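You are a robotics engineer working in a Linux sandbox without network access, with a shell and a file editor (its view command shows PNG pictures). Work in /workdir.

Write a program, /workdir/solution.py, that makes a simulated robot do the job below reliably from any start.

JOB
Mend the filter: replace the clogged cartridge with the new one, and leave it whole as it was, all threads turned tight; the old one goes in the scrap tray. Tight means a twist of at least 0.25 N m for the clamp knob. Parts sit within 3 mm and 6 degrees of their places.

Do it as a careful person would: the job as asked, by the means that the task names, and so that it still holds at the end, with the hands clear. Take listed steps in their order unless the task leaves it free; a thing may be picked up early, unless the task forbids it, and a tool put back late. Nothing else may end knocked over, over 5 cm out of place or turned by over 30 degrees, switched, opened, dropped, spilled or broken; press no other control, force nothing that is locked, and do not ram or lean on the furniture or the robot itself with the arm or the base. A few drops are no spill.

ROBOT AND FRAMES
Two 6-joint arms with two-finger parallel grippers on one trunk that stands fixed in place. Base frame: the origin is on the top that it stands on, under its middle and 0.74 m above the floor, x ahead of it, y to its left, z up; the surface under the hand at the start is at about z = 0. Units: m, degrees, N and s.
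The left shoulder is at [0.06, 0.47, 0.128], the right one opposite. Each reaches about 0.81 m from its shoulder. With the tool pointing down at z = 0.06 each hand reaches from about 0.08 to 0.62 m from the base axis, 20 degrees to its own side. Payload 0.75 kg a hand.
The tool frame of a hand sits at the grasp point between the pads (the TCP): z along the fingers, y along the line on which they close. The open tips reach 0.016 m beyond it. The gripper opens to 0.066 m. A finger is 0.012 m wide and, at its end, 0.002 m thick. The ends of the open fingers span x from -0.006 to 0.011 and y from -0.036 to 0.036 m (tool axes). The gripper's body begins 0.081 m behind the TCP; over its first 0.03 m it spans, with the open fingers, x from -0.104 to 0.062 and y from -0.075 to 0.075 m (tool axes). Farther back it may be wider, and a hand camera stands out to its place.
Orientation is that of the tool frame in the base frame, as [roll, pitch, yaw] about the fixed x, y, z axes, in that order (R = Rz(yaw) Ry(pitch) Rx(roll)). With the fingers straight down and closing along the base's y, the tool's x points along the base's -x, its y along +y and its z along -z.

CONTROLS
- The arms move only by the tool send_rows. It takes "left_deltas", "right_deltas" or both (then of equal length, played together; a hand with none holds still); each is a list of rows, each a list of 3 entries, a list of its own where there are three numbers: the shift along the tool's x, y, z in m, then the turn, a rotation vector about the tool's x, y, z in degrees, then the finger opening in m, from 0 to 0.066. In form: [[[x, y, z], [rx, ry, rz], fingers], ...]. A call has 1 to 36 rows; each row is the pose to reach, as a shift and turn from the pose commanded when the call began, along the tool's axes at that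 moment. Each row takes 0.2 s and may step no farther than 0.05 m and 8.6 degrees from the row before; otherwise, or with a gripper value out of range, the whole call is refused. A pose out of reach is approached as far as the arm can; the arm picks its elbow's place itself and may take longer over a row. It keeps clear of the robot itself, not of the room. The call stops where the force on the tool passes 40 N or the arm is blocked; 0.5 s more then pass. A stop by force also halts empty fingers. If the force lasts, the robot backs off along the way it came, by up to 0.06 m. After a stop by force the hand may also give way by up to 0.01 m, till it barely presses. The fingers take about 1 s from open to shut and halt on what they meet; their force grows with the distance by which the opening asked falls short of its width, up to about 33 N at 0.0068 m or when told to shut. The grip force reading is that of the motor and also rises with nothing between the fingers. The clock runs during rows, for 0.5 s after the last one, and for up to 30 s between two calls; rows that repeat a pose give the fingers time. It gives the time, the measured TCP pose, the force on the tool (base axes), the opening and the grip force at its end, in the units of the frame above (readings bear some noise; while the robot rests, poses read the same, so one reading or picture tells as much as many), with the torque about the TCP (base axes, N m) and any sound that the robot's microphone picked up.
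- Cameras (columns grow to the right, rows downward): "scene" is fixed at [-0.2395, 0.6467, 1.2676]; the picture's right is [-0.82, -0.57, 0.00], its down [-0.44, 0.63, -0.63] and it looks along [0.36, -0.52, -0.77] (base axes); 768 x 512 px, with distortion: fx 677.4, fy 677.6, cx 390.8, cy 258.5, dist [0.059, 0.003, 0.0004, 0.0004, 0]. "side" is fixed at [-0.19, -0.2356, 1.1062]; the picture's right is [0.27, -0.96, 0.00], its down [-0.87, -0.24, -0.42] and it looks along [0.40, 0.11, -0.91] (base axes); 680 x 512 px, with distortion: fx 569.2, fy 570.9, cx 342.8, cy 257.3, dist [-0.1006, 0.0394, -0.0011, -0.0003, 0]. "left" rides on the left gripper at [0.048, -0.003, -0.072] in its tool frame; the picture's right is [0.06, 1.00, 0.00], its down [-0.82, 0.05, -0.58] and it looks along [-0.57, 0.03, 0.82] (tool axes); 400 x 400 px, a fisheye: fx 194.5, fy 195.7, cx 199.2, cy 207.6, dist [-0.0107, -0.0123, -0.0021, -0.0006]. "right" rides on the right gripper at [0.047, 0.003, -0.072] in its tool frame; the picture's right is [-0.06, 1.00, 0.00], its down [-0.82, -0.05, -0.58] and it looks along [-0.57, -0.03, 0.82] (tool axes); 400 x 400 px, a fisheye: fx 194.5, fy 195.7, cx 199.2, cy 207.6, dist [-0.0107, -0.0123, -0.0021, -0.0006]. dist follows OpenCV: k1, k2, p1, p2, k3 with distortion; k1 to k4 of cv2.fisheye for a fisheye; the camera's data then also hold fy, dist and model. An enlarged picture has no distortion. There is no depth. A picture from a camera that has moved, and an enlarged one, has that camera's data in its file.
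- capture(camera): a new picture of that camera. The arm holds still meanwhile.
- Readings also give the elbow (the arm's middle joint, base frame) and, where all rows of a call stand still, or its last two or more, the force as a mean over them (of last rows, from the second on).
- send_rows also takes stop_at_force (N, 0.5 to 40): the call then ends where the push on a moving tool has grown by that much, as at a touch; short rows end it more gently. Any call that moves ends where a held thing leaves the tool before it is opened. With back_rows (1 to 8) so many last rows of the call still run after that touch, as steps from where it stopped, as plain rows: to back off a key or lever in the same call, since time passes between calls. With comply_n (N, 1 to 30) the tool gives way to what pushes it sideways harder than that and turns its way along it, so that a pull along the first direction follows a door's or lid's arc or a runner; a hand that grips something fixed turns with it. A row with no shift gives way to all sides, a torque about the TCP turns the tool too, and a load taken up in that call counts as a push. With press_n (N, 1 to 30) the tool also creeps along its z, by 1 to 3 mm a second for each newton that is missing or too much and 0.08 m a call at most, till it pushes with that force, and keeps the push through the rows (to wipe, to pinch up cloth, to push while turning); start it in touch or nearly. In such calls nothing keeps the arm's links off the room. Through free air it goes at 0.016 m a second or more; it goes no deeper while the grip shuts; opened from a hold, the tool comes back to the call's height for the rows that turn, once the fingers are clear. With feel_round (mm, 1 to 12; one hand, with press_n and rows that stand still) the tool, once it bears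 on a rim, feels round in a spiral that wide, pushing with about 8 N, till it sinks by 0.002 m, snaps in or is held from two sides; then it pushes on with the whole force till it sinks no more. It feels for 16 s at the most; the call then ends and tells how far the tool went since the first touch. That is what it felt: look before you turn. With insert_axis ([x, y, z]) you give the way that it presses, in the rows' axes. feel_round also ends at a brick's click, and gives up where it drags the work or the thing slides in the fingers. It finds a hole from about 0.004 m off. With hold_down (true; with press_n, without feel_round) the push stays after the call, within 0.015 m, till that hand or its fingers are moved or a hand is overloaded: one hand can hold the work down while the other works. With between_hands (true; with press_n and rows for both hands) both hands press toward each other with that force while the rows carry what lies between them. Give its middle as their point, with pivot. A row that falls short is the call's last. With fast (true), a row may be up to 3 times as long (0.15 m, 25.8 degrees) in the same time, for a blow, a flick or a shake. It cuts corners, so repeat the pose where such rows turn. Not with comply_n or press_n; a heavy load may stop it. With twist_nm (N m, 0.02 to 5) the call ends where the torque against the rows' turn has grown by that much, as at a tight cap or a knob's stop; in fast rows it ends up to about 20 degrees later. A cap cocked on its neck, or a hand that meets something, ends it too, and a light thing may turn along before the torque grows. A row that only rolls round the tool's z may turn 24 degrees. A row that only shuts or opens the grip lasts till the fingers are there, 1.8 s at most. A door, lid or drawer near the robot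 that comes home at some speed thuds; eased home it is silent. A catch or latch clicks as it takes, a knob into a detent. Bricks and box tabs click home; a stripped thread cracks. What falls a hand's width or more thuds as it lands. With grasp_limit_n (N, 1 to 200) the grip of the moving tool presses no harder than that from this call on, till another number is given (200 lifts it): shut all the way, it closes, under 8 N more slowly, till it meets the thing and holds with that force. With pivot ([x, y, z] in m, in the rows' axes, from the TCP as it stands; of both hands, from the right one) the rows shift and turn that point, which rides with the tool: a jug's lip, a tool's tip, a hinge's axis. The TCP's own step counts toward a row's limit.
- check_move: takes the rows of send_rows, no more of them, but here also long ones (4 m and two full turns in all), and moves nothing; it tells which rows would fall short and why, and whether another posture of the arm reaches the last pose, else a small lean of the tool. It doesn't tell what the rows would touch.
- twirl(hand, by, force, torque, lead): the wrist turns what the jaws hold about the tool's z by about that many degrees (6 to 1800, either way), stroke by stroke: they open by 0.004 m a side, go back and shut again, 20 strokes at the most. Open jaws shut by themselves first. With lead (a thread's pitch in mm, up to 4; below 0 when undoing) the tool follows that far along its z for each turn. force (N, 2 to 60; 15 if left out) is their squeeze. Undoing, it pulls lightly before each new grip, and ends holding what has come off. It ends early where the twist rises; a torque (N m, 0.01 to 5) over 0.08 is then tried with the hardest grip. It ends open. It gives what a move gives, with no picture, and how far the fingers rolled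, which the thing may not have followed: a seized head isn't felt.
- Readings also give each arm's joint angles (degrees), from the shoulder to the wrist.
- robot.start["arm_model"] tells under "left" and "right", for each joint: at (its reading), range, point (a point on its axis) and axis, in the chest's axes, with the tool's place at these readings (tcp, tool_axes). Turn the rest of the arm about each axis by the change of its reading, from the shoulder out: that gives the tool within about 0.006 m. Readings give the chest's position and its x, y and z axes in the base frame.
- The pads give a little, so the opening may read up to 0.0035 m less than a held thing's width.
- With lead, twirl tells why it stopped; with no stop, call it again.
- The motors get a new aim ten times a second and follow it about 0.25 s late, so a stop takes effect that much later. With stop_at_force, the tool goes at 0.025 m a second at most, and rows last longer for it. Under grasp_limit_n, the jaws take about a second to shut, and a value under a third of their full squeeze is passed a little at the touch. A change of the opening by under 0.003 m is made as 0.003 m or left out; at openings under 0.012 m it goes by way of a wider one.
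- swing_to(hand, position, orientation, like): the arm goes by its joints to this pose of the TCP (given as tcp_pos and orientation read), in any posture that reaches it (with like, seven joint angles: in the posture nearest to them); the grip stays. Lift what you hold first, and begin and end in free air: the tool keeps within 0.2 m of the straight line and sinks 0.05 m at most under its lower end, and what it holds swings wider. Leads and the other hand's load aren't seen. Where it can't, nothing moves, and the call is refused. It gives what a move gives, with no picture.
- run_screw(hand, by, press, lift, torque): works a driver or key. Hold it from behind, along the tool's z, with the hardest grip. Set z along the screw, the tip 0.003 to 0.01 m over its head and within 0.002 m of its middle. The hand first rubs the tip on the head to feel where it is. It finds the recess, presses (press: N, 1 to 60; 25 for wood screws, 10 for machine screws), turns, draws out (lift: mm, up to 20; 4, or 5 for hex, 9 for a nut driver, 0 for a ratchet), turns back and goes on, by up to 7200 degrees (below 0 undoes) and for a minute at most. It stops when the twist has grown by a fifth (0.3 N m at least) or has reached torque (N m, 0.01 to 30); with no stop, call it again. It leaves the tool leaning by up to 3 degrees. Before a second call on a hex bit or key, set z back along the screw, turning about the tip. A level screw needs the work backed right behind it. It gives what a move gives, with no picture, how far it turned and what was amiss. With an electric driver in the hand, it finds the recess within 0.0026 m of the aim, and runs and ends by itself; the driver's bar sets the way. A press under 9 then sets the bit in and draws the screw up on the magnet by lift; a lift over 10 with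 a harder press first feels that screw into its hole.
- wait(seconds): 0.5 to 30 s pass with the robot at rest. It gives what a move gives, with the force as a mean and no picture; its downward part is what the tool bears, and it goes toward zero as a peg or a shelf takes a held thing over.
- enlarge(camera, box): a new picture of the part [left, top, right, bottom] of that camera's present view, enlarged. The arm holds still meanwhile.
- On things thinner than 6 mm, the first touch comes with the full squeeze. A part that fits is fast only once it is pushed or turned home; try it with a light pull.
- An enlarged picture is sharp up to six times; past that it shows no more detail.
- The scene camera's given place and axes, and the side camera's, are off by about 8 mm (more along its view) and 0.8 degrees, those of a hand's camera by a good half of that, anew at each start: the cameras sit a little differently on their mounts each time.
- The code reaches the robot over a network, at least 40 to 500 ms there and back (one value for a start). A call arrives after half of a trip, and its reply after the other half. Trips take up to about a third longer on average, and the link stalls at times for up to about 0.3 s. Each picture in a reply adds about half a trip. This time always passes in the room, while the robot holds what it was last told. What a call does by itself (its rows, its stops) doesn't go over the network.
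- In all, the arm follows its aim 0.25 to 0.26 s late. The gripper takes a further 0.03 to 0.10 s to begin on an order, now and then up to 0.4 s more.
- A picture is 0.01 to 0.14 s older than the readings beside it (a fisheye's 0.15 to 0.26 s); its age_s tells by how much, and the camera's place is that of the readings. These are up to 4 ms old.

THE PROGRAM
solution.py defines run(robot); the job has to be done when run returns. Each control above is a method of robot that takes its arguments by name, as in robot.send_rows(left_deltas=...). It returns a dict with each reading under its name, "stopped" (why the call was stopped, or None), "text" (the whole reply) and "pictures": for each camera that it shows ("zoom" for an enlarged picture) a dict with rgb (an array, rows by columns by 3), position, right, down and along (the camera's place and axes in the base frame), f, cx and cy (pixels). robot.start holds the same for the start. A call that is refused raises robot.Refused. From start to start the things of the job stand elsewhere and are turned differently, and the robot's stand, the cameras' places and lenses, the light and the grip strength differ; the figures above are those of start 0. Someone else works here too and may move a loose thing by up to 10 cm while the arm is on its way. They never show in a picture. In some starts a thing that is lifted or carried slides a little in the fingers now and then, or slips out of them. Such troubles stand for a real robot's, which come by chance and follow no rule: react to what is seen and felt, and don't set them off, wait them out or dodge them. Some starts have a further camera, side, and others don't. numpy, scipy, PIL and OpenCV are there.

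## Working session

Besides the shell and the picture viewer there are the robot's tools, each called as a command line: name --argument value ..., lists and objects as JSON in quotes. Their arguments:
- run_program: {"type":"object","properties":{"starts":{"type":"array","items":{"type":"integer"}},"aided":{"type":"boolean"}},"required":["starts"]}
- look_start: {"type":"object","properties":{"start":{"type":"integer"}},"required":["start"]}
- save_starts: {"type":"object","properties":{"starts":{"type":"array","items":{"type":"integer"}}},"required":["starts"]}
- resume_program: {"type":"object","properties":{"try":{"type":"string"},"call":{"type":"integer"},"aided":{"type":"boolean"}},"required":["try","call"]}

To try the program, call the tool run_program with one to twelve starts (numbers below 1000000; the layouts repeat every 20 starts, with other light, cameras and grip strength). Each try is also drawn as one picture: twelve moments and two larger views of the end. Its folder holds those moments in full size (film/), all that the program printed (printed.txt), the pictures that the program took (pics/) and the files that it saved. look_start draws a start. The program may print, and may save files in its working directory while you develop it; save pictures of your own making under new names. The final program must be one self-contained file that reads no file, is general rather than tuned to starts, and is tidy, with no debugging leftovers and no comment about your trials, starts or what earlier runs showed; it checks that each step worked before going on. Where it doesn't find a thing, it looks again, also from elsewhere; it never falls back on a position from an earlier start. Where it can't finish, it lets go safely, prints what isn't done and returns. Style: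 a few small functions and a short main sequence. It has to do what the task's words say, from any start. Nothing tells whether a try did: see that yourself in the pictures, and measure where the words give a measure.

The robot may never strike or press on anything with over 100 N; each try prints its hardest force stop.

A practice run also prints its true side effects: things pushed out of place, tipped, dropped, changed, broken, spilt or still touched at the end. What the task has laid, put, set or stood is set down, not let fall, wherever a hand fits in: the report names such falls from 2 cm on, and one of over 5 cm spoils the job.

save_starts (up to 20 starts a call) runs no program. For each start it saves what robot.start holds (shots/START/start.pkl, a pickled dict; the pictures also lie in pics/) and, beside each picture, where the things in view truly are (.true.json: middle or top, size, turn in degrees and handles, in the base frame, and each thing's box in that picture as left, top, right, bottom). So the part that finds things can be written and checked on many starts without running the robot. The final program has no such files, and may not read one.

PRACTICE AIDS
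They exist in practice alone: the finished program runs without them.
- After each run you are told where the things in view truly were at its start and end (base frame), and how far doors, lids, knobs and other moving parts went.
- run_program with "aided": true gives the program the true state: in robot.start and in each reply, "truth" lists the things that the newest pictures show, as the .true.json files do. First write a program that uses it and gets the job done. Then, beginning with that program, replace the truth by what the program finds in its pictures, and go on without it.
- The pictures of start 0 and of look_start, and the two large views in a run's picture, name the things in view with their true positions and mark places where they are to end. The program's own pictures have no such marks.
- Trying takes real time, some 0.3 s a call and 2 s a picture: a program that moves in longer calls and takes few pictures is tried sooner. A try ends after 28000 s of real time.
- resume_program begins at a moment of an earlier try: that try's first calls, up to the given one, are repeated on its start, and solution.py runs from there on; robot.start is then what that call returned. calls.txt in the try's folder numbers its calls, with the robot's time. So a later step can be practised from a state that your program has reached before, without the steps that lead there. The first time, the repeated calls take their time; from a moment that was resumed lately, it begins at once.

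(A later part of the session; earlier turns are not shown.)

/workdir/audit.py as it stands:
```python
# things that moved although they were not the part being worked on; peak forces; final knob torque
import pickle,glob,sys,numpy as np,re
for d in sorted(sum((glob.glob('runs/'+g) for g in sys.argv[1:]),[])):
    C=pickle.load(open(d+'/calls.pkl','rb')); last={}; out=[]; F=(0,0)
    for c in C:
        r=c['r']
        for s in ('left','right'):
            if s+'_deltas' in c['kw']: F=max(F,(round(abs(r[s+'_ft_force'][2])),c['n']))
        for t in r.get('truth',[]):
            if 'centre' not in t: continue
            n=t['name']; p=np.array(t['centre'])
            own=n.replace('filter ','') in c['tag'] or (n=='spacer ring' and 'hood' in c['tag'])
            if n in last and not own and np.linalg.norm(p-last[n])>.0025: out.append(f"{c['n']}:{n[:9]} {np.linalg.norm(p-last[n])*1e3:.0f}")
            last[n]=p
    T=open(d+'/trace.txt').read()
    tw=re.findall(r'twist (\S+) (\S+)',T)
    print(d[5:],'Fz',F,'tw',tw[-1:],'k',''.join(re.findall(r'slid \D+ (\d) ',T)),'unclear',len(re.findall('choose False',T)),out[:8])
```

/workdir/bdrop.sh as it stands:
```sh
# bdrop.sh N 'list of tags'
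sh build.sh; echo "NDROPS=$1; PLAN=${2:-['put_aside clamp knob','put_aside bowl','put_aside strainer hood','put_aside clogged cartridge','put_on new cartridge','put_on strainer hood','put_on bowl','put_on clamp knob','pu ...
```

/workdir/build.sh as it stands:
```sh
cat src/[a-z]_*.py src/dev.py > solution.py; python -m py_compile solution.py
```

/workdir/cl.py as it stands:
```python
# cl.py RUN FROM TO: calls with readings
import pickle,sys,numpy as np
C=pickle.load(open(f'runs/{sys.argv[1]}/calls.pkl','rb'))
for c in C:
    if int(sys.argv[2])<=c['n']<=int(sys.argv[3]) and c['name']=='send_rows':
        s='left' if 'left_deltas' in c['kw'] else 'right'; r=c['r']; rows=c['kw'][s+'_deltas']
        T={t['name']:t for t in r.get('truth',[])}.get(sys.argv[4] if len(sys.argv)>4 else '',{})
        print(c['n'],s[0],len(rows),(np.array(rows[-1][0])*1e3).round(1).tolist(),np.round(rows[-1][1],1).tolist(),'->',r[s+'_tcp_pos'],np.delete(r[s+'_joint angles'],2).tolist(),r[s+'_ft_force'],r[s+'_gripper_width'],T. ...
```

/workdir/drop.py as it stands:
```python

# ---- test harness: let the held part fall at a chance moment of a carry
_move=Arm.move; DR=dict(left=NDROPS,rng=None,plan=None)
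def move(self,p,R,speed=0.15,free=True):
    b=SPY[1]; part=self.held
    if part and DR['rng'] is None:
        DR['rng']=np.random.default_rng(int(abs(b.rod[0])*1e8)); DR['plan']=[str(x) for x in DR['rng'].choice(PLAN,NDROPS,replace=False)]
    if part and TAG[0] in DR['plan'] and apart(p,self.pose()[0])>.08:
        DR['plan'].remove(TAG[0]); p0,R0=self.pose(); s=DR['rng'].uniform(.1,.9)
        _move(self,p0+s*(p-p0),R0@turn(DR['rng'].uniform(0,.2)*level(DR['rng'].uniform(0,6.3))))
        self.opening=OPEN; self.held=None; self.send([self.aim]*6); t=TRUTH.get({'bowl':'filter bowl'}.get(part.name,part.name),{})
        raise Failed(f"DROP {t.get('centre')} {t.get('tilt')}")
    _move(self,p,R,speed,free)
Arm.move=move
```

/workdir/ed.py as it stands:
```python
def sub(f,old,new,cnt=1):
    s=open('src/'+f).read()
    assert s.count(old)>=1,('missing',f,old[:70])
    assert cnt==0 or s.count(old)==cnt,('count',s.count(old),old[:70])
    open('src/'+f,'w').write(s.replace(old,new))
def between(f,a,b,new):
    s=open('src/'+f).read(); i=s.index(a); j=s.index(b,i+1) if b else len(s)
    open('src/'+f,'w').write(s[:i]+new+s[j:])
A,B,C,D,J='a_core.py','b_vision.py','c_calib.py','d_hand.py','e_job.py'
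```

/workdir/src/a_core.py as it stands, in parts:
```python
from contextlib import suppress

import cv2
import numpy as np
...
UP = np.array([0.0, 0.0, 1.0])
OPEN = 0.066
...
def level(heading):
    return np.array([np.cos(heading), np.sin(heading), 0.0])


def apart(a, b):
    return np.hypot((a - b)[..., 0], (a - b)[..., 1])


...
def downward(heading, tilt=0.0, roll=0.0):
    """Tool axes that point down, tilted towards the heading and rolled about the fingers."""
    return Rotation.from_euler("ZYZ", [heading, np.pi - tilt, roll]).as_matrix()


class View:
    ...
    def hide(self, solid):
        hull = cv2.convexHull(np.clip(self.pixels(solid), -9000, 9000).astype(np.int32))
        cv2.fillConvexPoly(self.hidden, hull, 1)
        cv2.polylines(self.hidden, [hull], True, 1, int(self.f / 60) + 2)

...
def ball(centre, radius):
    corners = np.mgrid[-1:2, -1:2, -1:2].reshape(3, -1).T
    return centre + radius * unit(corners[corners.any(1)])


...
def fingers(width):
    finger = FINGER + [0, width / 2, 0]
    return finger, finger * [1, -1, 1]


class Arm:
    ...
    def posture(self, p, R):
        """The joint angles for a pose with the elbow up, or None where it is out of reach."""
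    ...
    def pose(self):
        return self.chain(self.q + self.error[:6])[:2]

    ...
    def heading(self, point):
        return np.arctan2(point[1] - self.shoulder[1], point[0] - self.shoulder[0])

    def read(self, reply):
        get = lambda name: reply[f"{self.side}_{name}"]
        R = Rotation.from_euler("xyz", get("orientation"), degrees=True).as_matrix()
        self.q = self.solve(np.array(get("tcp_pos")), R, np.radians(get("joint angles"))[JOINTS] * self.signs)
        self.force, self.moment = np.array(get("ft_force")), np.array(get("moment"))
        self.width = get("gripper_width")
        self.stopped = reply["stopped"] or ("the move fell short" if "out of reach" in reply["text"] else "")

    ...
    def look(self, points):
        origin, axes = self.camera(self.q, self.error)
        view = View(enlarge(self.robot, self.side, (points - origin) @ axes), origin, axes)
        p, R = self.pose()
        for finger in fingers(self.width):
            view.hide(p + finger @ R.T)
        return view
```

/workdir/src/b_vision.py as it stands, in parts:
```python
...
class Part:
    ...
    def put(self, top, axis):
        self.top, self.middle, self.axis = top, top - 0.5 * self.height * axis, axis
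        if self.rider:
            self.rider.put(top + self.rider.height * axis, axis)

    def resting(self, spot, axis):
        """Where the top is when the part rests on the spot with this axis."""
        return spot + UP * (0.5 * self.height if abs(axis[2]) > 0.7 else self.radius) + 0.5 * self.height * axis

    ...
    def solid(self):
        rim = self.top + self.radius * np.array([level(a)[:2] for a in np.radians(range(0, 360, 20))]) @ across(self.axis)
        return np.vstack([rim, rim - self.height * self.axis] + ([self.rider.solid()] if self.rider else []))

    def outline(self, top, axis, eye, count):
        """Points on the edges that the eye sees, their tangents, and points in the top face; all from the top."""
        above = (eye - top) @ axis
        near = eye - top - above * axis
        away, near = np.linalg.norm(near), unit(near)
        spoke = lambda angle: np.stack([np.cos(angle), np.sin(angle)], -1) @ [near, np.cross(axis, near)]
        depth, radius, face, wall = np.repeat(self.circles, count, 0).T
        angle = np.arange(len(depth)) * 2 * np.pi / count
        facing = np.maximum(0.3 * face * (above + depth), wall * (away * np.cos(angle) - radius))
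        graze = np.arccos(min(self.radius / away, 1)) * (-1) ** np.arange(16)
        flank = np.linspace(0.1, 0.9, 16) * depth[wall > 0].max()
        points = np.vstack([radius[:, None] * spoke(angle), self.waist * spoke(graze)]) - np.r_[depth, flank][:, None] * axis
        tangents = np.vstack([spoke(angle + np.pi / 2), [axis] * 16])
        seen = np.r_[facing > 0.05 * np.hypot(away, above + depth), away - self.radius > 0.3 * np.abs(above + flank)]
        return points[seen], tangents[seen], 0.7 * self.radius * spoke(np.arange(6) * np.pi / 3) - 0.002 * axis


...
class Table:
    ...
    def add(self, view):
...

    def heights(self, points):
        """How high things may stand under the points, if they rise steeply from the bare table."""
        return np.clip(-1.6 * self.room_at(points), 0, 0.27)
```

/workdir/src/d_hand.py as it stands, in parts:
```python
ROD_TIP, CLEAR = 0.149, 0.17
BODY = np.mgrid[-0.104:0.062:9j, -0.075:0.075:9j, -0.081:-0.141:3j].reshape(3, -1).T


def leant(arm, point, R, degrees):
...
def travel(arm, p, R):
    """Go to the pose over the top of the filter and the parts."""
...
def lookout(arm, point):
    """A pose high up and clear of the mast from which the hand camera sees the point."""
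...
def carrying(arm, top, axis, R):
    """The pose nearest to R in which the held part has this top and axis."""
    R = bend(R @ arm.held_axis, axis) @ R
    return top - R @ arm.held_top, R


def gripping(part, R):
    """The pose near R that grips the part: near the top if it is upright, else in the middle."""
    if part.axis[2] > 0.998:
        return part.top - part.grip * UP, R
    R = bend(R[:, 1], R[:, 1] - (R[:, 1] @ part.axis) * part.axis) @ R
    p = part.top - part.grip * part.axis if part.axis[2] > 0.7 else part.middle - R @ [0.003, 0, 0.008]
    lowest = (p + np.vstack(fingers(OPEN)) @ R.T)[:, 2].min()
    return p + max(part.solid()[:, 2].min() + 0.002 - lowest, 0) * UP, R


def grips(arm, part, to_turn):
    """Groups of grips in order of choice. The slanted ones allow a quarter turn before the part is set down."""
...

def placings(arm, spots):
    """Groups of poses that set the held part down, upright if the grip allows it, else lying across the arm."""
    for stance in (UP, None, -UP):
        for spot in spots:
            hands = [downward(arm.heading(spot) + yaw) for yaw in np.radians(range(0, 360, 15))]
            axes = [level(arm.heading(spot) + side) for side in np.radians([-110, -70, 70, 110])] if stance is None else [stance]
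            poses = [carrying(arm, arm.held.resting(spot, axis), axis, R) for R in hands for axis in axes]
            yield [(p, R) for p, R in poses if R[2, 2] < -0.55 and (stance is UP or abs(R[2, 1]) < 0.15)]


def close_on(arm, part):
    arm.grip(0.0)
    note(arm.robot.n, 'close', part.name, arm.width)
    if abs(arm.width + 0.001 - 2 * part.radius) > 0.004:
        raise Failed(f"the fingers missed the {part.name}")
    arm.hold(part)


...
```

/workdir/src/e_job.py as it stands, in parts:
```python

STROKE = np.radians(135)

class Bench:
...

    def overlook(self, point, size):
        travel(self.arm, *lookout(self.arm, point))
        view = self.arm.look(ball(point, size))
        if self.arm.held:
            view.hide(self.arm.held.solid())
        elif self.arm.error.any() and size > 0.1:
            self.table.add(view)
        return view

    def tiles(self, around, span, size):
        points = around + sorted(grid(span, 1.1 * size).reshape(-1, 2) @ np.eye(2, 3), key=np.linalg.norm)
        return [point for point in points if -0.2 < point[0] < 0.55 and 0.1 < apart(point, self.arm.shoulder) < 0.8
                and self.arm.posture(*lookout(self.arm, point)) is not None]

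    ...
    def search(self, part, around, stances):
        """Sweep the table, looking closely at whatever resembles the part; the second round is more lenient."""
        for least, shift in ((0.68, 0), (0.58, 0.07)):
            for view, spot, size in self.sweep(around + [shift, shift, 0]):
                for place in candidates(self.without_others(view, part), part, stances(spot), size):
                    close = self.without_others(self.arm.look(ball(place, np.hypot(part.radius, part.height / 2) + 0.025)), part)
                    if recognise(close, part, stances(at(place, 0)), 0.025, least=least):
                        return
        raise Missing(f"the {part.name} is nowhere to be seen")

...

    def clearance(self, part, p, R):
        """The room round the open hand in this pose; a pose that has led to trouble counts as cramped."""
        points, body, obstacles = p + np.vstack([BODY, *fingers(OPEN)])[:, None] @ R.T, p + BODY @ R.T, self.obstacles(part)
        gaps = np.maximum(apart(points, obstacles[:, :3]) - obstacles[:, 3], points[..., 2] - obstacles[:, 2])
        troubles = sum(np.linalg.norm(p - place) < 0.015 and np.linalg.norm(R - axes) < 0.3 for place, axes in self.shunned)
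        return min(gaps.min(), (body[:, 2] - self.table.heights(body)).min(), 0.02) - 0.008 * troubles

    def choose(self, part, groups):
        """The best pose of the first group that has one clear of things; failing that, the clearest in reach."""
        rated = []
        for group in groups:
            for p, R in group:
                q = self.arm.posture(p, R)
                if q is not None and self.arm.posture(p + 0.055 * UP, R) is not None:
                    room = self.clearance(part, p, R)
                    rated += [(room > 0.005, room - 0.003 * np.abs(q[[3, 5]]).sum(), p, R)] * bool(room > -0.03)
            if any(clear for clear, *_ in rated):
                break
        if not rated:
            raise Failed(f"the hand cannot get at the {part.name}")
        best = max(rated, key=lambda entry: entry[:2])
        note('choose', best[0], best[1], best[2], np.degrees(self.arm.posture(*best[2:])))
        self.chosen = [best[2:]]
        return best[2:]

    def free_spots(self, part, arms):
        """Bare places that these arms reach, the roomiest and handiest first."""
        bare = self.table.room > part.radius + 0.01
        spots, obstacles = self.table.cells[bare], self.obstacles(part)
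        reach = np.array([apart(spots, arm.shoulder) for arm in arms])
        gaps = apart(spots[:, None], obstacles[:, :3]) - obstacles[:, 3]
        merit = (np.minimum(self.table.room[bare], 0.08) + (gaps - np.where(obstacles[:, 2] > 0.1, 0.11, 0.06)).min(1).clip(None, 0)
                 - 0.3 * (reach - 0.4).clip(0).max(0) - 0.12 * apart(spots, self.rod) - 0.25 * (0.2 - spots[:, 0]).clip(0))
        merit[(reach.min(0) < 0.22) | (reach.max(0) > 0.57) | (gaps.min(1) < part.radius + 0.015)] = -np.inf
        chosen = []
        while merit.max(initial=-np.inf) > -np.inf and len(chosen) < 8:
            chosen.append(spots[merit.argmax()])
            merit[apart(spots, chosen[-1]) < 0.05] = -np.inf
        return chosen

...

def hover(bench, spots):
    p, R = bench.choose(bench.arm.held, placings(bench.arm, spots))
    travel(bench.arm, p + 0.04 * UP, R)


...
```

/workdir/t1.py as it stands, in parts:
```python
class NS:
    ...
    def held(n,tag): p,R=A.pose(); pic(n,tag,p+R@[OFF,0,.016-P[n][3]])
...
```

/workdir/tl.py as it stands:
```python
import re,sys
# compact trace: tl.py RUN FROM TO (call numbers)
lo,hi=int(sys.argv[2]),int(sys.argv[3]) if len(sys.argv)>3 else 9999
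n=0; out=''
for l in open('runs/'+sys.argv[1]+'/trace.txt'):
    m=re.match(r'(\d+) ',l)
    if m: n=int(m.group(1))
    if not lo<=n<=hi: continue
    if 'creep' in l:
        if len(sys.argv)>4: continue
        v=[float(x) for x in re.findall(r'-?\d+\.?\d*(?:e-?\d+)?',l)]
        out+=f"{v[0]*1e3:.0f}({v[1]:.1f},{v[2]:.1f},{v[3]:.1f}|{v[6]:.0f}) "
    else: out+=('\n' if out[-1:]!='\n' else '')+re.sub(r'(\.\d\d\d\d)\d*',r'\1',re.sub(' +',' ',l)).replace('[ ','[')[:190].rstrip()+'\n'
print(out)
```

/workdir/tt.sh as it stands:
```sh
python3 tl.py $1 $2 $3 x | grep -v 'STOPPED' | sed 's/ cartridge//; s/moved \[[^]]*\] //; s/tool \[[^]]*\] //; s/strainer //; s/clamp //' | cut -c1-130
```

View /workdir/v/a.png

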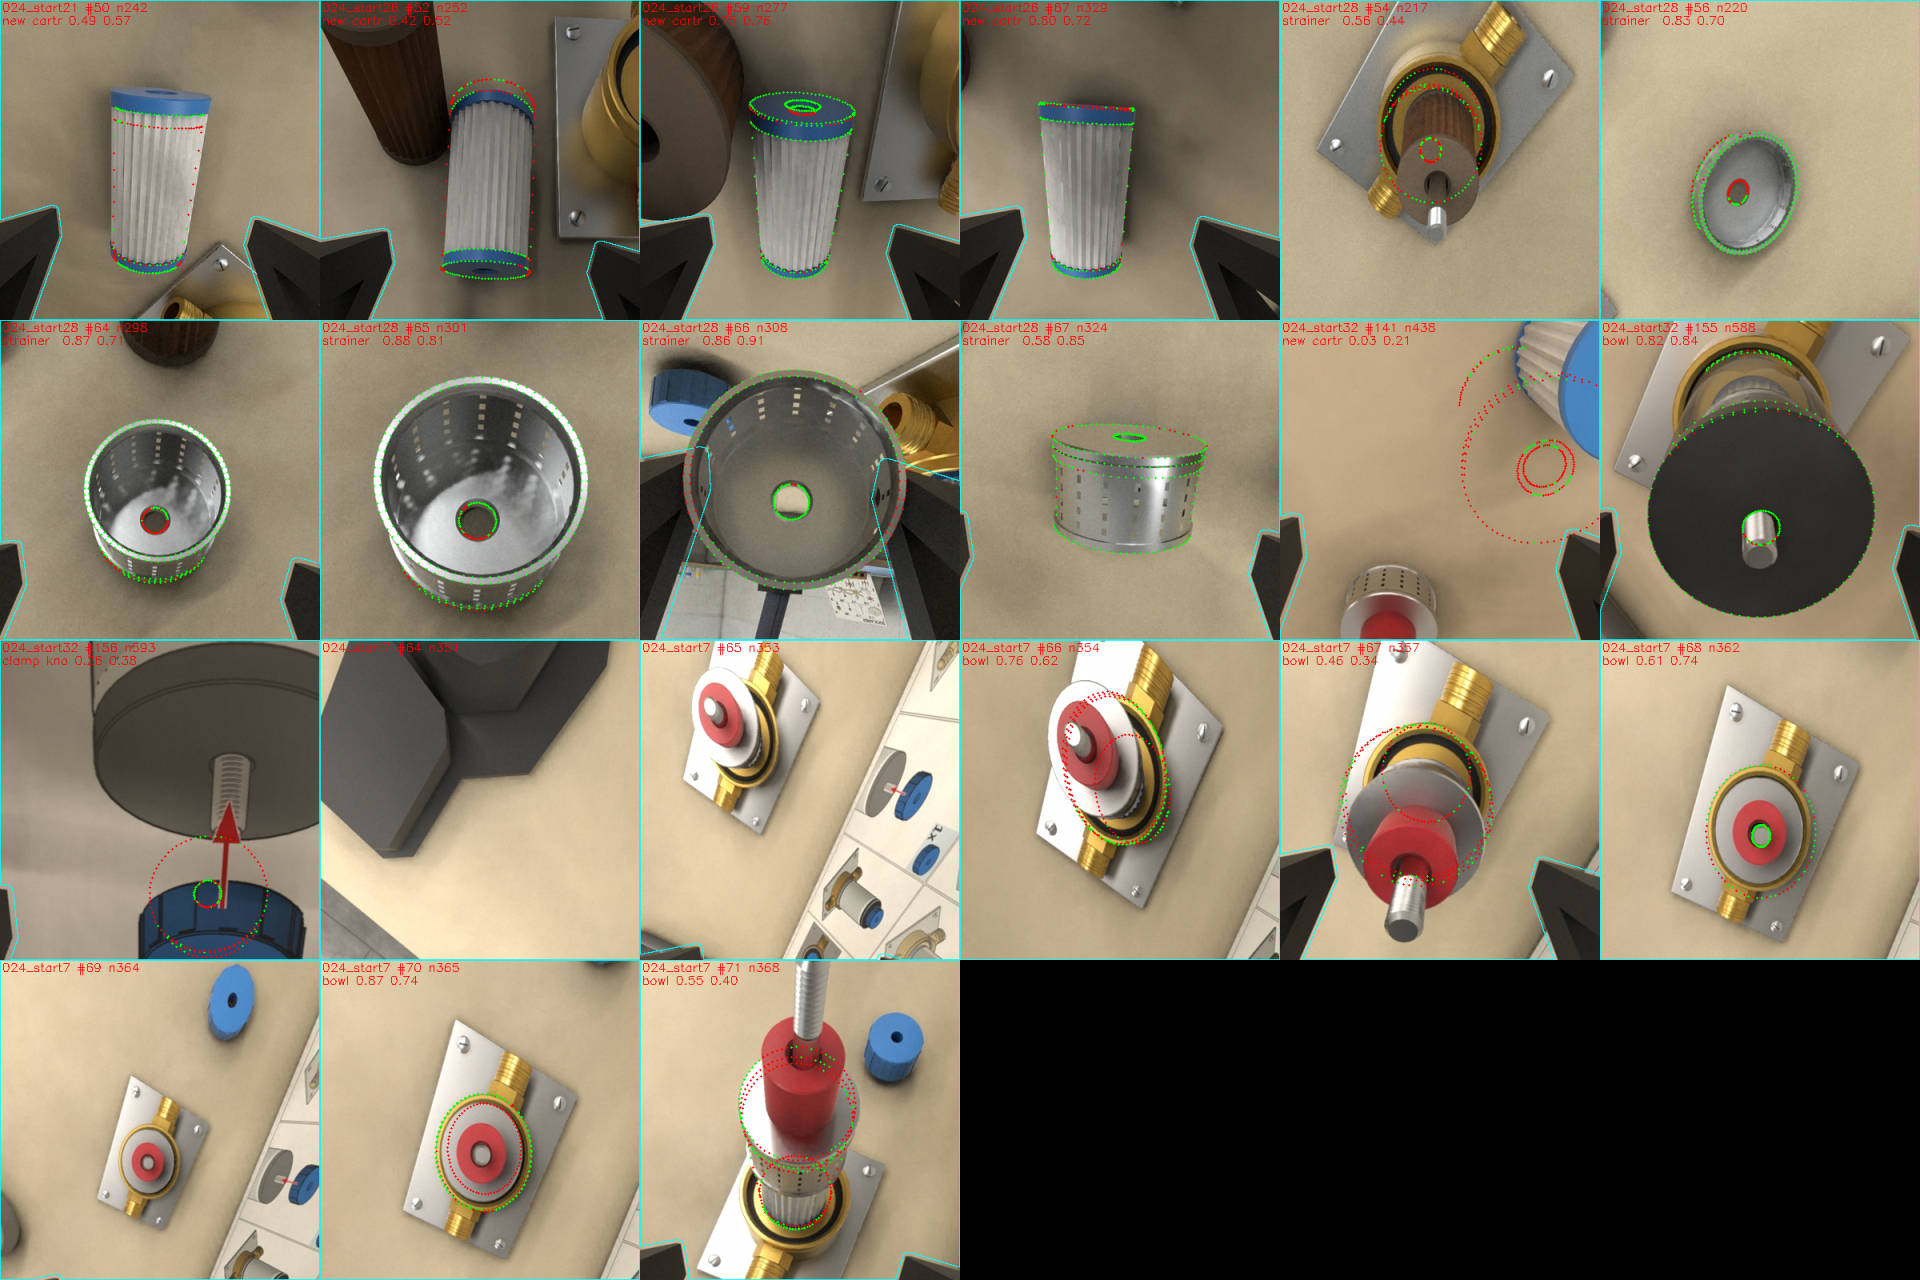

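```bash
cd /workdir && python3 - <<'E'
from ed import *
sub(B,'''        return points[seen], tangents[seen], 0.7 * self.radius * spoke(np.arange(6) * np.pi / 3) - 0.002 * axis
''','''        tinted = 0.7 * spoke(np.arange(6) * np.pi / 3) if abs(above + self.height / 2) > away else spoke(np.linspace(-0.8, 0.8, 6))
        return points[seen], tangents[seen], self.radius * tinted - 0.002 * axis
''')
sub(B,'and points in the top face; all from the top','and points that show the tint; all from the top')
sub(B,'''    def heights(self''','''    def bears(self, point):
        """Whether the point lies on bare table or is surrounded by it."""
        return ndimage.binary_fill_holes(self.room > -0.015).flat[apart(self.cells, point).argmin()]

    def heights(self''')
between(J,'    def overlook(','    def tiles','''    def overlook(self, point, size):
        with suppress(Failed):
            travel(self.arm, *lookout(self.arm, point))
        view = self.arm.look(ball(point, size))
        if self.arm.held:
            view.hide(self.arm.held.solid())
        elif self.rod is not None and size > 0.1:
            self.table.add(view)
        return view

''')
sub(J,'''                    close = self.without''','''                    if self.rod is not None and (apart(place, self.rod) < 0.04 or not self.table.bears(place)):
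                        continue
                    close = self.without''')
between(D,'def placings(','def close_on','')
sub(J,'''    def clearance(self, part, p, R):
        """The room round the open hand in this pose; a pose that has led to trouble counts as cramped."""
''','''    def clearance(self, part, p, R):
        """The room round the open hand in this pose; one that is out of reach or has led to trouble counts as cramped."""
        if self.arm.posture(p, R) is None or self.arm.posture(p + 0.055 * UP, R) is None:
            return -1
''')
between(J,'''                q = self.arm.posture(p, R)
''','            if any(clear','''                room = self.clearance(part, p, R)
                if room > -0.03:
                    rated.append((room > ROOMY, room - 0.003 * np.abs(self.arm.posture(p, R)[[3, 5]]).sum(), p, R))
''')
sub(J,'STROKE = np.radians(135)','STROKE, ROOMY = np.radians(135), 0.005')
sub(J,'''def hover(bench, spots):
    p, R = bench.choose(bench.arm.held, placings(bench.arm, spots))''','''def can_stand_up(bench, part, spot, axis):
    """Whether there would be room for a slanted grip on the part if it lay there."""
    twin = copy(part)
    twin.rider = None
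    twin.put(part.resting(spot, axis), axis)
    return any(bench.clearance(part, *pose) > 3 * ROOMY for pose in next(grips(bench.arm, twin, True)))


def placings(bench, spots):
    """Groups of poses that set the held part down: upright if the grip allows it, else ready to be stood up."""
    arm, part = bench.arm, bench.arm.held
    lying = [level(heading) for heading in np.radians(range(0, 360, 30))]
    for axes, choosy in (([UP], False), (lying, part is not bench.old), (lying + [-UP], False)):
        for spot in spots:
            hands = [downward(arm.heading(spot) + yaw) for yaw in np.radians(range(0, 360, 15))]
            poses = [carrying(arm, part.resting(spot, axis), axis, R) for axis in axes
                     if not choosy or can_stand_up(bench, part, spot, axis) for R in hands]
            yield [(p, R) for p, R in poses if R[2, 2] < -0.55 and (len(axes) == 1 or abs(R[2, 1]) < 0.15)]


def hover(bench, spots):
    p, R = bench.choose(bench.arm.held, placings(bench, spots))''')
sub(J,'len(chosen) < 8','len(chosen) < 24')
sub(A,'from contextlib import suppress\n','from contextlib import suppress\nfrom copy import copy\n')
s=open('drop.py').read()
s=s.replace("apart(p,self.pose()[0])>.08","(p[2]-self.pose()[0][2]>.06 or apart(p,self.pose()[0])>.08)").replace("uniform(.1,.9)","uniform(.05,.7)").replace("uniform(0,.2)","uniform(0,.25)*(apart(p0,b.rod)>.02)")
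open('drop.py','w').write(s)
E
grep -B1 -A2 "MISHAP the new cartridge slipped" runs/024_start32/trace.txt | cut -c1-150; python3 cl.py 024_start32 375 377 'new cartridge' | cut -c1-220;  python3 cl.py 024_start26 220 222 'new cartridge' | cut -c1-220; python3 cl.py 024_start26 289 293 'new cartridge' | cut -c1-220; sh tt.sh 024_start32 378 440 | grep -v choose; python3 audit.py '024_*' | cut -c1-200
```

```text
377 SOUND heard thud, thud
377 MISHAP the new cartridge slipped from the fingers
382 #131 saw new cartridge [0.2453 0.1164 0.0945] moved [ 3.3 10.8 -7.5] axis [0.04, 0.01, 1.0] tool [ 44.9   8.6 210. ] 0.00 0.21 T[-0.043, 0.134, 0.
387 #134 saw new cartridge [-0.0327  0.1722  0.022 ] moved [  0.2  34.1 -50. ] axis [0.11, 0.99, -0.01] tool [ 100.4 -120.7  271.7] 0.81 0.71 T[-0.043
375 l 4 [-3.8, -4.0, -51.2] [0.3, -1.9, 0.6] -> [0.1348, 0.0812, 0.1054] [77.3, 11.0, 99.7, 3.8, 69.5, 3.0] [0.2, -0.4, -5.5] 0.0365 [0.138, 0.076, 0.05] 4   
376 l 8 [3.9, -10.3, -131.5] [0.3, -0.3, 2.1] -> [0.1319, 0.0842, 0.2374] [77.5, 6.2, 80.5, 3.8, 93.0, 2.8] [0.3, 0.8, -4.6] 0.0365 [0.136, 0.077, 0.182] 4   
377 l 5 [-6.0, 105.8, 0.3] [-1.0, 0.7, -14.7] -> [0.2338, 0.1088, 0.2389] [62.5, 8.4, 77.4, 3.7, 94.5, 2.3] [0.3, -2.2, 2.2] 0.0 [0.066, 0.121, 0.02] 90 thud, thud stopped in row 5 (left hand):  
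220 l 6 [-0.1, 3.8, 37.7] [-0.1, -0.1, -0.5] -> [0.206, -0.0259, 0.0681] [72.9, 35.3, 68.3, 1.9, 75.4, -1.2] [0.9, -2.4, 3.3] 0.0626 [0.211, -0.024, 0.036] 0   
221 l 1 [0.0, 0.0, 0.0] [0.0, 0.0, 0.0] -> [0.2058, -0.0245, 0.066] [72.9, 35.5, 68.4, 1.7, 75.7, -1.2] [-1.1, 1.5, 2.1] 0.0373 [0.211, -0.024, 0.036] 0   
222 l 4 [-4.0, -1.7, -53.0] [0.0, -1.5, 0.3] -> [0.2063, -0.0246, 0.1023] [72.9, 34.2, 63.6, 1.7, 82.0, -1.2] [-0.8, 1.5, 0.2] 0.0 [0.212, -0.025, 0.036] 0  stopped in row 4 (left hand):  
289 l 1 [-0.8, -0.7, -0.0] [0.2, -0.2, -0.4] -> [0.1962, 0.1012, 0.0323] [69.3, 9.4, 119.8, 1.4, 35.4, -25.5] [-0.3, -2.2, -3.3] 0.0629 [0.2, 0.102, 0.02] 90   
290 l 1 [-1.3, 0.3, -0.0] [-0.1, -0.4, -0.1] -> [0.1966, 0.0987, 0.0332] [69.3, 9.3, 119.8, 1.9, 34.7, -25.7] [0.3, -3.8, -4.1] 0.0629 [0.2, 0.102, 0.02] 90   
291 l 1 [0.8, -0.1, -0.0] [0.0, 0.2, 0.1] -> [0.1959, 0.0997, 0.0329] [69.3, 9.3, 119.8, 1.9, 35.0, -25.8] [-0.2, -0.6, -3.6] 0.0629 [0.2, 0.102, 0.02] 90   
292 l 1 [0.0, 0.0, 0.0] [0.0, 0.0, 0.0] -> [0.1959, 0.0999, 0.0329] [69.3, 9.3, 119.8, 1.9, 35.0, -26.0] [-1.0, -0.2, -0.3] 0.0373 [0.2, 0.102, 0.019] 90   
293 l 4 [-12.5, 4.1, -40.9] [0.1, -0.3, 0.2] -> [0.1946, 0.1006, 0.0736] [69.3, 4.5, 117.0, 2.1, 42.7, -26.0] [-0.1, 0.2, -0.2] 0.0 [0.208, 0.093, 0.02] 90  stopped in row 4 (left hand):  

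382 #131 saw new [0.2453 0.1164 0.0945] axis [0.04, 0.01, 1.0] 0.00 0.21 T[-0.043, 0.134, 0.02] 90
387 #134 saw new [-0.0327 0.1722 0.022 ] axis [0.11, 0.99, -0.01] 0.81 0.71 T[-0.043, 0.134, 0.02] 90
391 #135 saw new [-0.0337 0.1718 0.0231] axis [0.11, 0.99, 0.0] 0.81 0.78 T[-0.043, 0.134, 0.02] 90
393 #136 saw new [-0.0341 0.1718 0.023 ] axis [0.11, 0.99, 0.0] 0.79 0.85 T[-0.043, 0.134, 0.02] 90
395 close new 0.0377
400 #137 saw new [0.3146 0.4036 0.0589] axis [0.04, 1.0, -0.01] 0.73 0.89 T[0.311, 0.361, 0.06] 90
405 down new [0.8 0.4 -0.4]
413 #138 saw new [0.2959 0.4039 0.0177] axis [0.03, 1.0, -0.01] 0.78 0.79 T[0.292, 0.362, 0.02] 90
415 #139 saw new [0.2957 0.4038 0.0178] axis [0.04, 1.0, -0.02] 0.77 0.84 T[0.292, 0.362, 0.02] 90
417 close new 0.0379
423 #140 saw new [0.309 0.3684 0.1117] axis [0.01, 0.02, 1.0] 0.68 0.82 T[0.305, 0.361, 0.077] 0
429 down new [1. 0.1 -2.1]
438 #141 saw new [0.3006 0.3963 0.0872] axis [-0.03, -0.05, 1.0] 0.03 0.21 T[0.292, 0.419, 0.036] 0
438 MISHAP the new is not where it was

024_start18 Fz (20, 179) tw [] k 000 unclear 0 []
024_start21 Fz (19, 132) tw [] k 000 unclear 0 []
024_start25 Fz (17, 181) tw [('0.57', '0.115')] k 0000 unclear 0 []
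024_start26 Fz (19, 280) tw [] k  unclear 1 ['244:clogged c 3', '280:clogged c 4', '281:clogged c 12']
024_start28 Fz (17, 481) tw [] k 0 unclear 0 ['303:new cartr 243', '303:clogged c 193']
024_start29 Fz (20, 115) tw [] k 000 unclear 6 ['1424:leaflet 6', '1426:leaflet 5', '1432:leaflet 9', '1439:leaflet 5', '1451:leaflet 4']
024_start32 Fz (17, 303) tw [] k 000 unclear 2 []
024_start7 Fz (19, 147) tw [] k 00 unclear 6 ['329:leaflet 3']
```

```bash
cd /workdir && python3 - <<'E'
from ed import *
sub(D,'''3j].reshape(3, -1).T
''','''3j].reshape(3, -1).T
HAND = np.vstack([BODY] + [finger[2] + share * (finger - finger[2]) for finger in fingers(OPEN) for share in np.linspace(0.2, 1.7, 7)])
''')
sub(J,'p + np.vstack([BODY, *fingers(OPEN)])[:, None] @ R.T','p + HAND[:, None] @ R.T')
sub(D,'R @ [0.003, 0, 0.008]','R @ [0.003, 0, 0.004]')
E
sh bdrop.sh 2 "['put_aside bowl','put_aside strainer hood','put_aside clogged cartridge','put_on new cartridge','put_on strainer hood','put_on bowl','put_on clamp knob','put_in_tray clogged cartridge']"
```

```text
(no output)
```

run_program --starts '[27,28,30,31,34,35,36,37]' --aided true

```text
start 27: the program ran to its end; ended at 1077 s after 581 calls; force stops 0; side effects: none; picture: runs/025_start27/film.png
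truly, at the start (base frame, m): new cartridge middle [0.178, -0.004, 0.036], turned -76.0 degrees; strainer hood middle [0.185, 0.15, 0.092], turned -90.0 degrees; filter bowl middle [0.185, 0.15, 0.082], turned -90.0 degrees; clamp knob middle [0.185, 0.15, 0.144], turned -90.0 degrees; clogged cartridge middle [0.185, 0.15, 0.066], turned -90.0 degrees; scrap tray top [0.195, -0.185, 0.004], turned -90.0 degrees; leaflet middle [0.407, 0.163, 0.133], turned -80.0 degrees; scrap tray middle [0.195, -0.185, 0.018], turned -90.0 degrees
truly, at the end (base frame, m): new cartridge middle [0.185, 0.149, 0.066], turned 56.0 degrees; strainer hood middle [0.185, 0.149, 0.092], turned -89.0 degrees; filter bowl middle [0.186, 0.149, 0.082], turned -90.0 degrees; clamp knob middle [0.185, 0.15, 0.144], turned 176.0 degrees; clogged cartridge middle [0.196, -0.185, 0.023], turned -30.0 degrees; scrap tray top [0.195, -0.185, 0.004], turned -90.0 degrees; leaflet middle [0.413, 0.166, 0.133], turned -82.0 degrees; scrap tray middle [0.195, -0.185, 0.018], turned -90.0 degrees
231 put_on new cartridge MISHAP DROP [0.178, -0.004, 0.167] 3
376 put_on clamp knob MISHAP the clamp knob is not where it was
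533 put_in_tray clogged cartridge MISHAP DROP [0.197, 0.054, 0.02] 90

start 28: the program ran to its end; ended at 1048 s after 668 calls; force stops 0; side effects: none; picture: runs/025_start28/film.png
truly, at the start (base frame, m): new cartridge middle [0.13, -0.026, 0.036], turned 33.0 degrees; strainer hood middle [0.335, 0.1, 0.092], turned -90.0 degrees; filter bowl middle [0.335, 0.1, 0.082], turned -90.0 degrees; clamp knob middle [0.335, 0.1, 0.144], turned -90.0 degrees; clogged cartridge middle [0.335, 0.1, 0.066], turned -90.0 degrees; scrap tray top [0.345, -0.235, 0.004], turned -90.0 degrees; scrap tray middle [0.345, -0.235, 0.018], turned -90.0 degrees; leaflet middle [0.621, 0.047, 0.133], turned -96.0 degrees
truly, at the end (base frame, m): new cartridge middle [0.335, 0.099, 0.066], turned 57.0 degrees; strainer hood middle [0.335, 0.099, 0.092], turned -85.0 degrees; spacer ring middle [0.335, 0.1, 0.115], turned -82.0 degrees; filter bowl middle [0.335, 0.101, 0.082], turned 162.0 degrees; clamp knob middle [0.335, 0.1, 0.144], turned -101.0 degrees; clogged cartridge middle [0.346, -0.236, 0.04], turned -169.0 degrees; scrap tray top [0.345, -0.235, 0.004], turned -90.0 degrees; scrap tray middle [0.345, -0.235, 0.018], turned -90.0 degrees
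166 put_aside bowl MISHAP DROP [0.334, 0.1, 0.082] 0
374 put_on bowl MISHAP DROP [0.372, 0.255, 0.029] 90
583 put_in_tray clogged cartridge MISHAP the clogged cartridge is not where it was

start 30: the program ran to its end; ended at 1154 s after 719 calls; force stops 0; side effects: none; picture: runs/025_start30/film.png
truly, at the start (base frame, m): new cartridge middle [0.206, -0.057, 0.036], turned 116.0 degrees; strainer hood middle [0.185, 0.15, 0.092], turned -90.0 degrees; filter bowl middle [0.185, 0.15, 0.082], turned -90.0 degrees; clamp knob middle [0.185, 0.15, 0.144], turned -90.0 degrees; clogged cartridge middle [0.185, 0.15, 0.066], turned -90.0 degrees; scrap tray top [0.195, -0.185, 0.004], turned -90.0 degrees; leaflet middle [0.436, 0.216, 0.133], turned -92.0 degrees; scrap tray middle [0.195, -0.185, 0.018], turned -90.0 degrees
truly, at the end (base frame, m): new cartridge middle [0.185, 0.15, 0.066], turned 121.0 degrees; strainer hood middle [0.185, 0.149, 0.092], turned -78.0 degrees; filter bowl middle [0.185, 0.151, 0.082], turned -90.0 degrees; clamp knob middle [0.185, 0.15, 0.144], turned -12.0 degrees; clogged cartridge middle [0.201, -0.185, 0.04], turned 160.0 degrees; scrap tray top [0.195, -0.185, 0.004], turned -90.0 degrees; leaflet middle [0.436, 0.216, 0.133], turned -92.0 degrees; scrap tray middle [0.195, -0.185, 0.018], turned -90.0 degrees
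299 put_on strainer hood MISHAP DROP [0.304, 0.467, 0.014] 0
478 put_on clamp knob MISHAP DROP [-0.036, 0.221, 0.019] 90

start 31: the program ran to its end; ended at 1211 s after 770 calls; force stops 8, the hardest at 54 N; side effects: none; picture: runs/025_start31/film.png
truly, at the start (base frame, m): new cartridge middle [0.143, -0.021, 0.036], turned 43.0 degrees; strainer hood middle [0.185, 0.15, 0.092], turned -90.0 degrees; spacer ring middle [0.185, 0.15, 0.115], turned -90.0 degrees; filter bowl middle [0.185, 0.15, 0.082], turned -90.0 degrees; clamp knob middle [0.185, 0.15, 0.144], turned -90.0 degrees; clogged cartridge middle [0.185, 0.15, 0.066], turned -90.0 degrees; scrap tray top [0.195, -0.185, 0.004], turned -90.0 degrees; leaflet middle [0.425, 0.285, 0.133], turned -107.0 degrees; scrap tray middle [0.195, -0.185, 0.018], turned -90.0 degrees
truly, at the end (base frame, m): new cartridge middle [0.186, 0.151, 0.066], turned -115.0 degrees; strainer hood middle [0.185, 0.151, 0.092], turned -23.0 degrees; spacer ring middle [0.185, 0.151, 0.115], turned -29.0 degrees; filter bowl middle [0.179, 0.136, 0.129], turned -43.0 degrees; clamp knob middle [0.267, 0.334, 0.01], turned 53.0 degrees; clogged cartridge middle [0.256, 0.023, 0.036], turned -87.0 degrees; scrap tray top [0.195, -0.185, 0.004], turned -90.0 degrees; leaflet middle [0.437, 0.282, 0.133], turned -105.0 degrees; scrap tray middle [0.195, -0.185, 0.018], turned -90.0 degrees
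232 put_on new cartridge MISHAP DROP [0.099, -0.009, 0.02] 90
455 put_on clamp knob MISHAP DROP [0.265, 0.167, 0.01] 0
465 put_on clamp knob MISHAP stopped in row 9 (left hand): the force on the tool passed its limit at 44 N (the readings
490 put_on clamp knob MISHAP stopped in row 1 (left hand): the force on the tool passed its limit at 40 N (the readings
504 put_on clamp knob MISHAP stopped in row 3 (left hand): the force on the tool passed its limit at 40 N (the readings
533 put_on clamp knob MISHAP stopped in row 1 (left hand): the force on the tool passed its limit at 48 N (the readings
549 put_on clamp knob MISHAP stopped in row 1 (left hand): the force on the tool passed its limit at 40 N (the readings
567 put_on clamp knob MISHAP stopped in row 1 (left hand): the force on the tool passed its limit at 42 N (the readings
584 put_on clamp knob MISHAP stopped in row 5 (left hand): the force on the tool passed its limit at 54 N (the readings
612 put_on clamp knob MISHAP stopped in row 3 (left hand): the force on the tool passed its limit at 52 N (the readings
690 put_on clamp knob MISHAP the clamp knob does not go onto the rod
733 put_on clamp knob MISHAP the clamp knob does not sit right in the fingers
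758 put_on clamp knob MISHAP the clamp knob is not where it was
Not finished, the filter is not put together again: gave up on the clamp knob: the clamp knob is not where it was

start 34: the program ran to its end; ended at 1211 s after 708 calls; force stops 10, the hardest at 59 N; side effects: none; picture: runs/025_start34/film.png
truly, at the start (base frame, m): new cartridge middle [0.332, 0.073, 0.036], turned 114.0 degrees; strainer hood middle [0.235, 0.1, 0.092], turned -90.0 degrees; spacer ring middle [0.235, 0.1, 0.115], turned -90.0 degrees; filter bowl middle [0.235, 0.1, 0.082], turned -90.0 degrees; clamp knob middle [0.235, 0.1, 0.144], turned -90.0 degrees; clogged cartridge middle [0.235, 0.1, 0.066], turned -90.0 degrees; scrap tray top [0.176, -0.069, 0.004], turned 21.0 degrees; scrap tray middle [0.176, -0.069, 0.018], turned 21.0 degrees; leaflet middle [0.515, 0.215, 0.133], turned -102.0 degrees
truly, at the end (base frame, m): new cartridge middle [0.235, 0.101, 0.066], turned 75.0 degrees; strainer hood middle [0.235, 0.1, 0.092], turned -72.0 degrees; spacer ring middle [0.236, 0.1, 0.115], turned -72.0 degrees; filter bowl middle [0.224, 0.187, 0.029], turned 105.0 degrees; clamp knob middle [0.225, 0.256, 0.01], turned 94.0 degrees; clogged cartridge middle [0.123, 0.207, 0.02], turned -71.0 degrees; scrap tray top [0.176, -0.069, 0.004], turned 21.0 degrees; leaflet middle [0.515, 0.215, 0.133], turned -102.0 degrees
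174 put_aside bowl MISHAP DROP [0.235, 0.1, 0.106] 7
367 put_on bowl MISHAP DROP [0.231, 0.188, 0.029] 90
386 put_on bowl MISHAP stopped in row 1 (left hand): the force on the tool passed its limit at 54 N (the readings
403 put_on bowl MISHAP stopped in row 1 (left hand): the force on the tool passed its limit at 49 N (the readings
422 put_on bowl MISHAP stopped in row 1 (left hand): the force on the tool passed its limit at 46 N (the readings
440 put_on bowl MISHAP stopped in row 1 (left hand): the force on the tool passed its limit at 59 N (the readings
459 put_on bowl MISHAP stopped in row 1 (left hand): the force on the tool passed its limit at 41 N (the readings
481 put_on bowl MISHAP stopped in row 1 (left hand): the force on the tool passed its limit at 40 N (the readings
500 put_on bowl MISHAP stopped in row 1 (left hand): the force on the tool passed its limit at 49 N (the readings
519 put_on bowl MISHAP stopped in row 1 (left hand): the force on the tool passed its limit at 49 N (the readings
541 put_on bowl MISHAP stopped in row 1 (left hand): the force on the tool passed its limit at 52 N (the readings
554 put_on bowl MISHAP the bowl is not where it was
571 put_on bowl MISHAP stopped in row 1 (left hand): the force on the tool passed its limit at 54 N (the readings
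Not finished, the filter is not put together again: gave up on the bowl: stopped in row 1 (left hand): the force on the tool passed its limit at 54 N (the readings are from after the stop); the commanded pose is now the measured one

start 35: the program ran to its end; ended at 1012 s after 574 calls; force stops 0; side effects: none; picture: runs/025_start35/film.png
truly, at the start (base frame, m): new cartridge middle [0.174, 0.036, 0.036], turned 171.0 degrees; strainer hood middle [0.285, 0.15, 0.092], turned -90.0 degrees; filter bowl middle [0.285, 0.15, 0.082], turned -90.0 degrees; clamp knob middle [0.285, 0.15, 0.144], turned -90.0 degrees; clogged cartridge middle [0.285, 0.15, 0.066], turned -90.0 degrees; scrap tray top [0.295, -0.185, 0.004], turned -90.0 degrees; scrap tray middle [0.295, -0.185, 0.018], turned -90.0 degrees; leaflet middle [0.536, 0.151, 0.133], turned -75.0 degrees
truly, at the end (base frame, m): new cartridge middle [0.284, 0.15, 0.066], turned -168.0 degrees; strainer hood middle [0.285, 0.15, 0.092], turned -14.0 degrees; filter bowl middle [0.285, 0.15, 0.082], turned -90.0 degrees; clamp knob middle [0.285, 0.15, 0.144], turned 139.0 degrees; clogged cartridge middle [0.296, -0.183, 0.024], turned 1.0 degrees; scrap tray top [0.295, -0.185, 0.004], turned -90.0 degrees; scrap tray middle [0.295, -0.185, 0.018], turned -90.0 degrees
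225 put_aside clogged cartridge MISHAP DROP [0.285, 0.15, 0.066] 0
483 put_in_tray clogged cartridge MISHAP DROP [0.337, 0.382, 0.02] 90

start 36: the program ran to its end; ended at 982 s after 684 calls; force stops 0; side effects: none; picture: runs/025_start36/film.png
truly, at the start (base frame, m): new cartridge middle [0.153, 0.025, 0.036], turned 100.0 degrees; strainer hood middle [0.185, 0.15, 0.092], turned -90.0 degrees; spacer ring middle [0.185, 0.15, 0.115], turned -90.0 degrees; filter bowl middle [0.185, 0.15, 0.082], turned -90.0 degrees; clamp knob middle [0.185, 0.15, 0.144], turned -90.0 degrees; clogged cartridge middle [0.185, 0.15, 0.066], turned -90.0 degrees; scrap tray top [0.195, -0.185, 0.004], turned -90.0 degrees; leaflet middle [0.494, 0.282, 0.133], turned -92.0 degrees; scrap tray middle [0.195, -0.185, 0.018], turned -90.0 degrees
truly, at the end (base frame, m): new cartridge middle [0.185, 0.15, 0.066], turned 111.0 degrees; strainer hood middle [0.184, 0.15, 0.092], turned -88.0 degrees; spacer ring middle [0.185, 0.15, 0.115], turned -88.0 degrees; filter bowl middle [0.184, 0.149, 0.082], turned -90.0 degrees; clamp knob middle [0.185, 0.15, 0.144], turned -108.0 degrees; clogged cartridge middle [0.197, -0.185, 0.04], turned -151.0 degrees; scrap tray top [0.195, -0.185, 0.004], turned -90.0 degrees; leaflet middle [0.494, 0.282, 0.133], turned -92.0 degrees; scrap tray middle [0.195, -0.185, 0.018], turned -90.0 degrees
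197 put_aside clogged cartridge MISHAP DROP [0.185, 0.149, 0.066] 0
241 put_on new cartridge MISHAP the new cartridge is not where it was
409 put_on clamp knob MISHAP DROP [0.373, 0.223, 0.019] 90

start 37: the program ran to its end; ended at 923 s after 630 calls; force stops 0; side effects: none; picture: runs/025_start37/film.png
truly, at the start (base frame, m): new cartridge middle [0.135, 0.002, 0.036], turned -123.0 degrees; strainer hood middle [0.185, 0.15, 0.092], turned -90.0 degrees; filter bowl middle [0.185, 0.15, 0.082], turned -90.0 degrees; clamp knob middle [0.185, 0.15, 0.144], turned -90.0 degrees; clogged cartridge middle [0.185, 0.15, 0.066], turned -90.0 degrees; scrap tray top [0.195, -0.185, 0.004], turned -90.0 degrees; leaflet middle [0.403, 0.137, 0.133], turned -85.0 degrees; scrap tray middle [0.195, -0.185, 0.018], turned -90.0 degrees
truly, at the end (base frame, m): new cartridge middle [0.185, 0.15, 0.066], turned -111.0 degrees; strainer hood middle [0.186, 0.15, 0.092], turned -75.0 degrees; filter bowl middle [0.185, 0.151, 0.082], turned -62.0 degrees; clamp knob middle [0.185, 0.15, 0.144], turned 151.0 degrees; clogged cartridge middle [0.195, -0.186, 0.04], turned -65.0 degrees; scrap tray top [0.195, -0.185, 0.004], turned -90.0 degrees; leaflet middle [0.403, 0.136, 0.133], turned -85.0 degrees; scrap tray middle [0.195, -0.185, 0.018], turned -90.0 degrees
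162 put_aside bowl MISHAP DROP [0.185, 0.149, 0.082] 0
308 put_on strainer hood MISHAP DROP [0.122, 0.247, 0.014] 0
```

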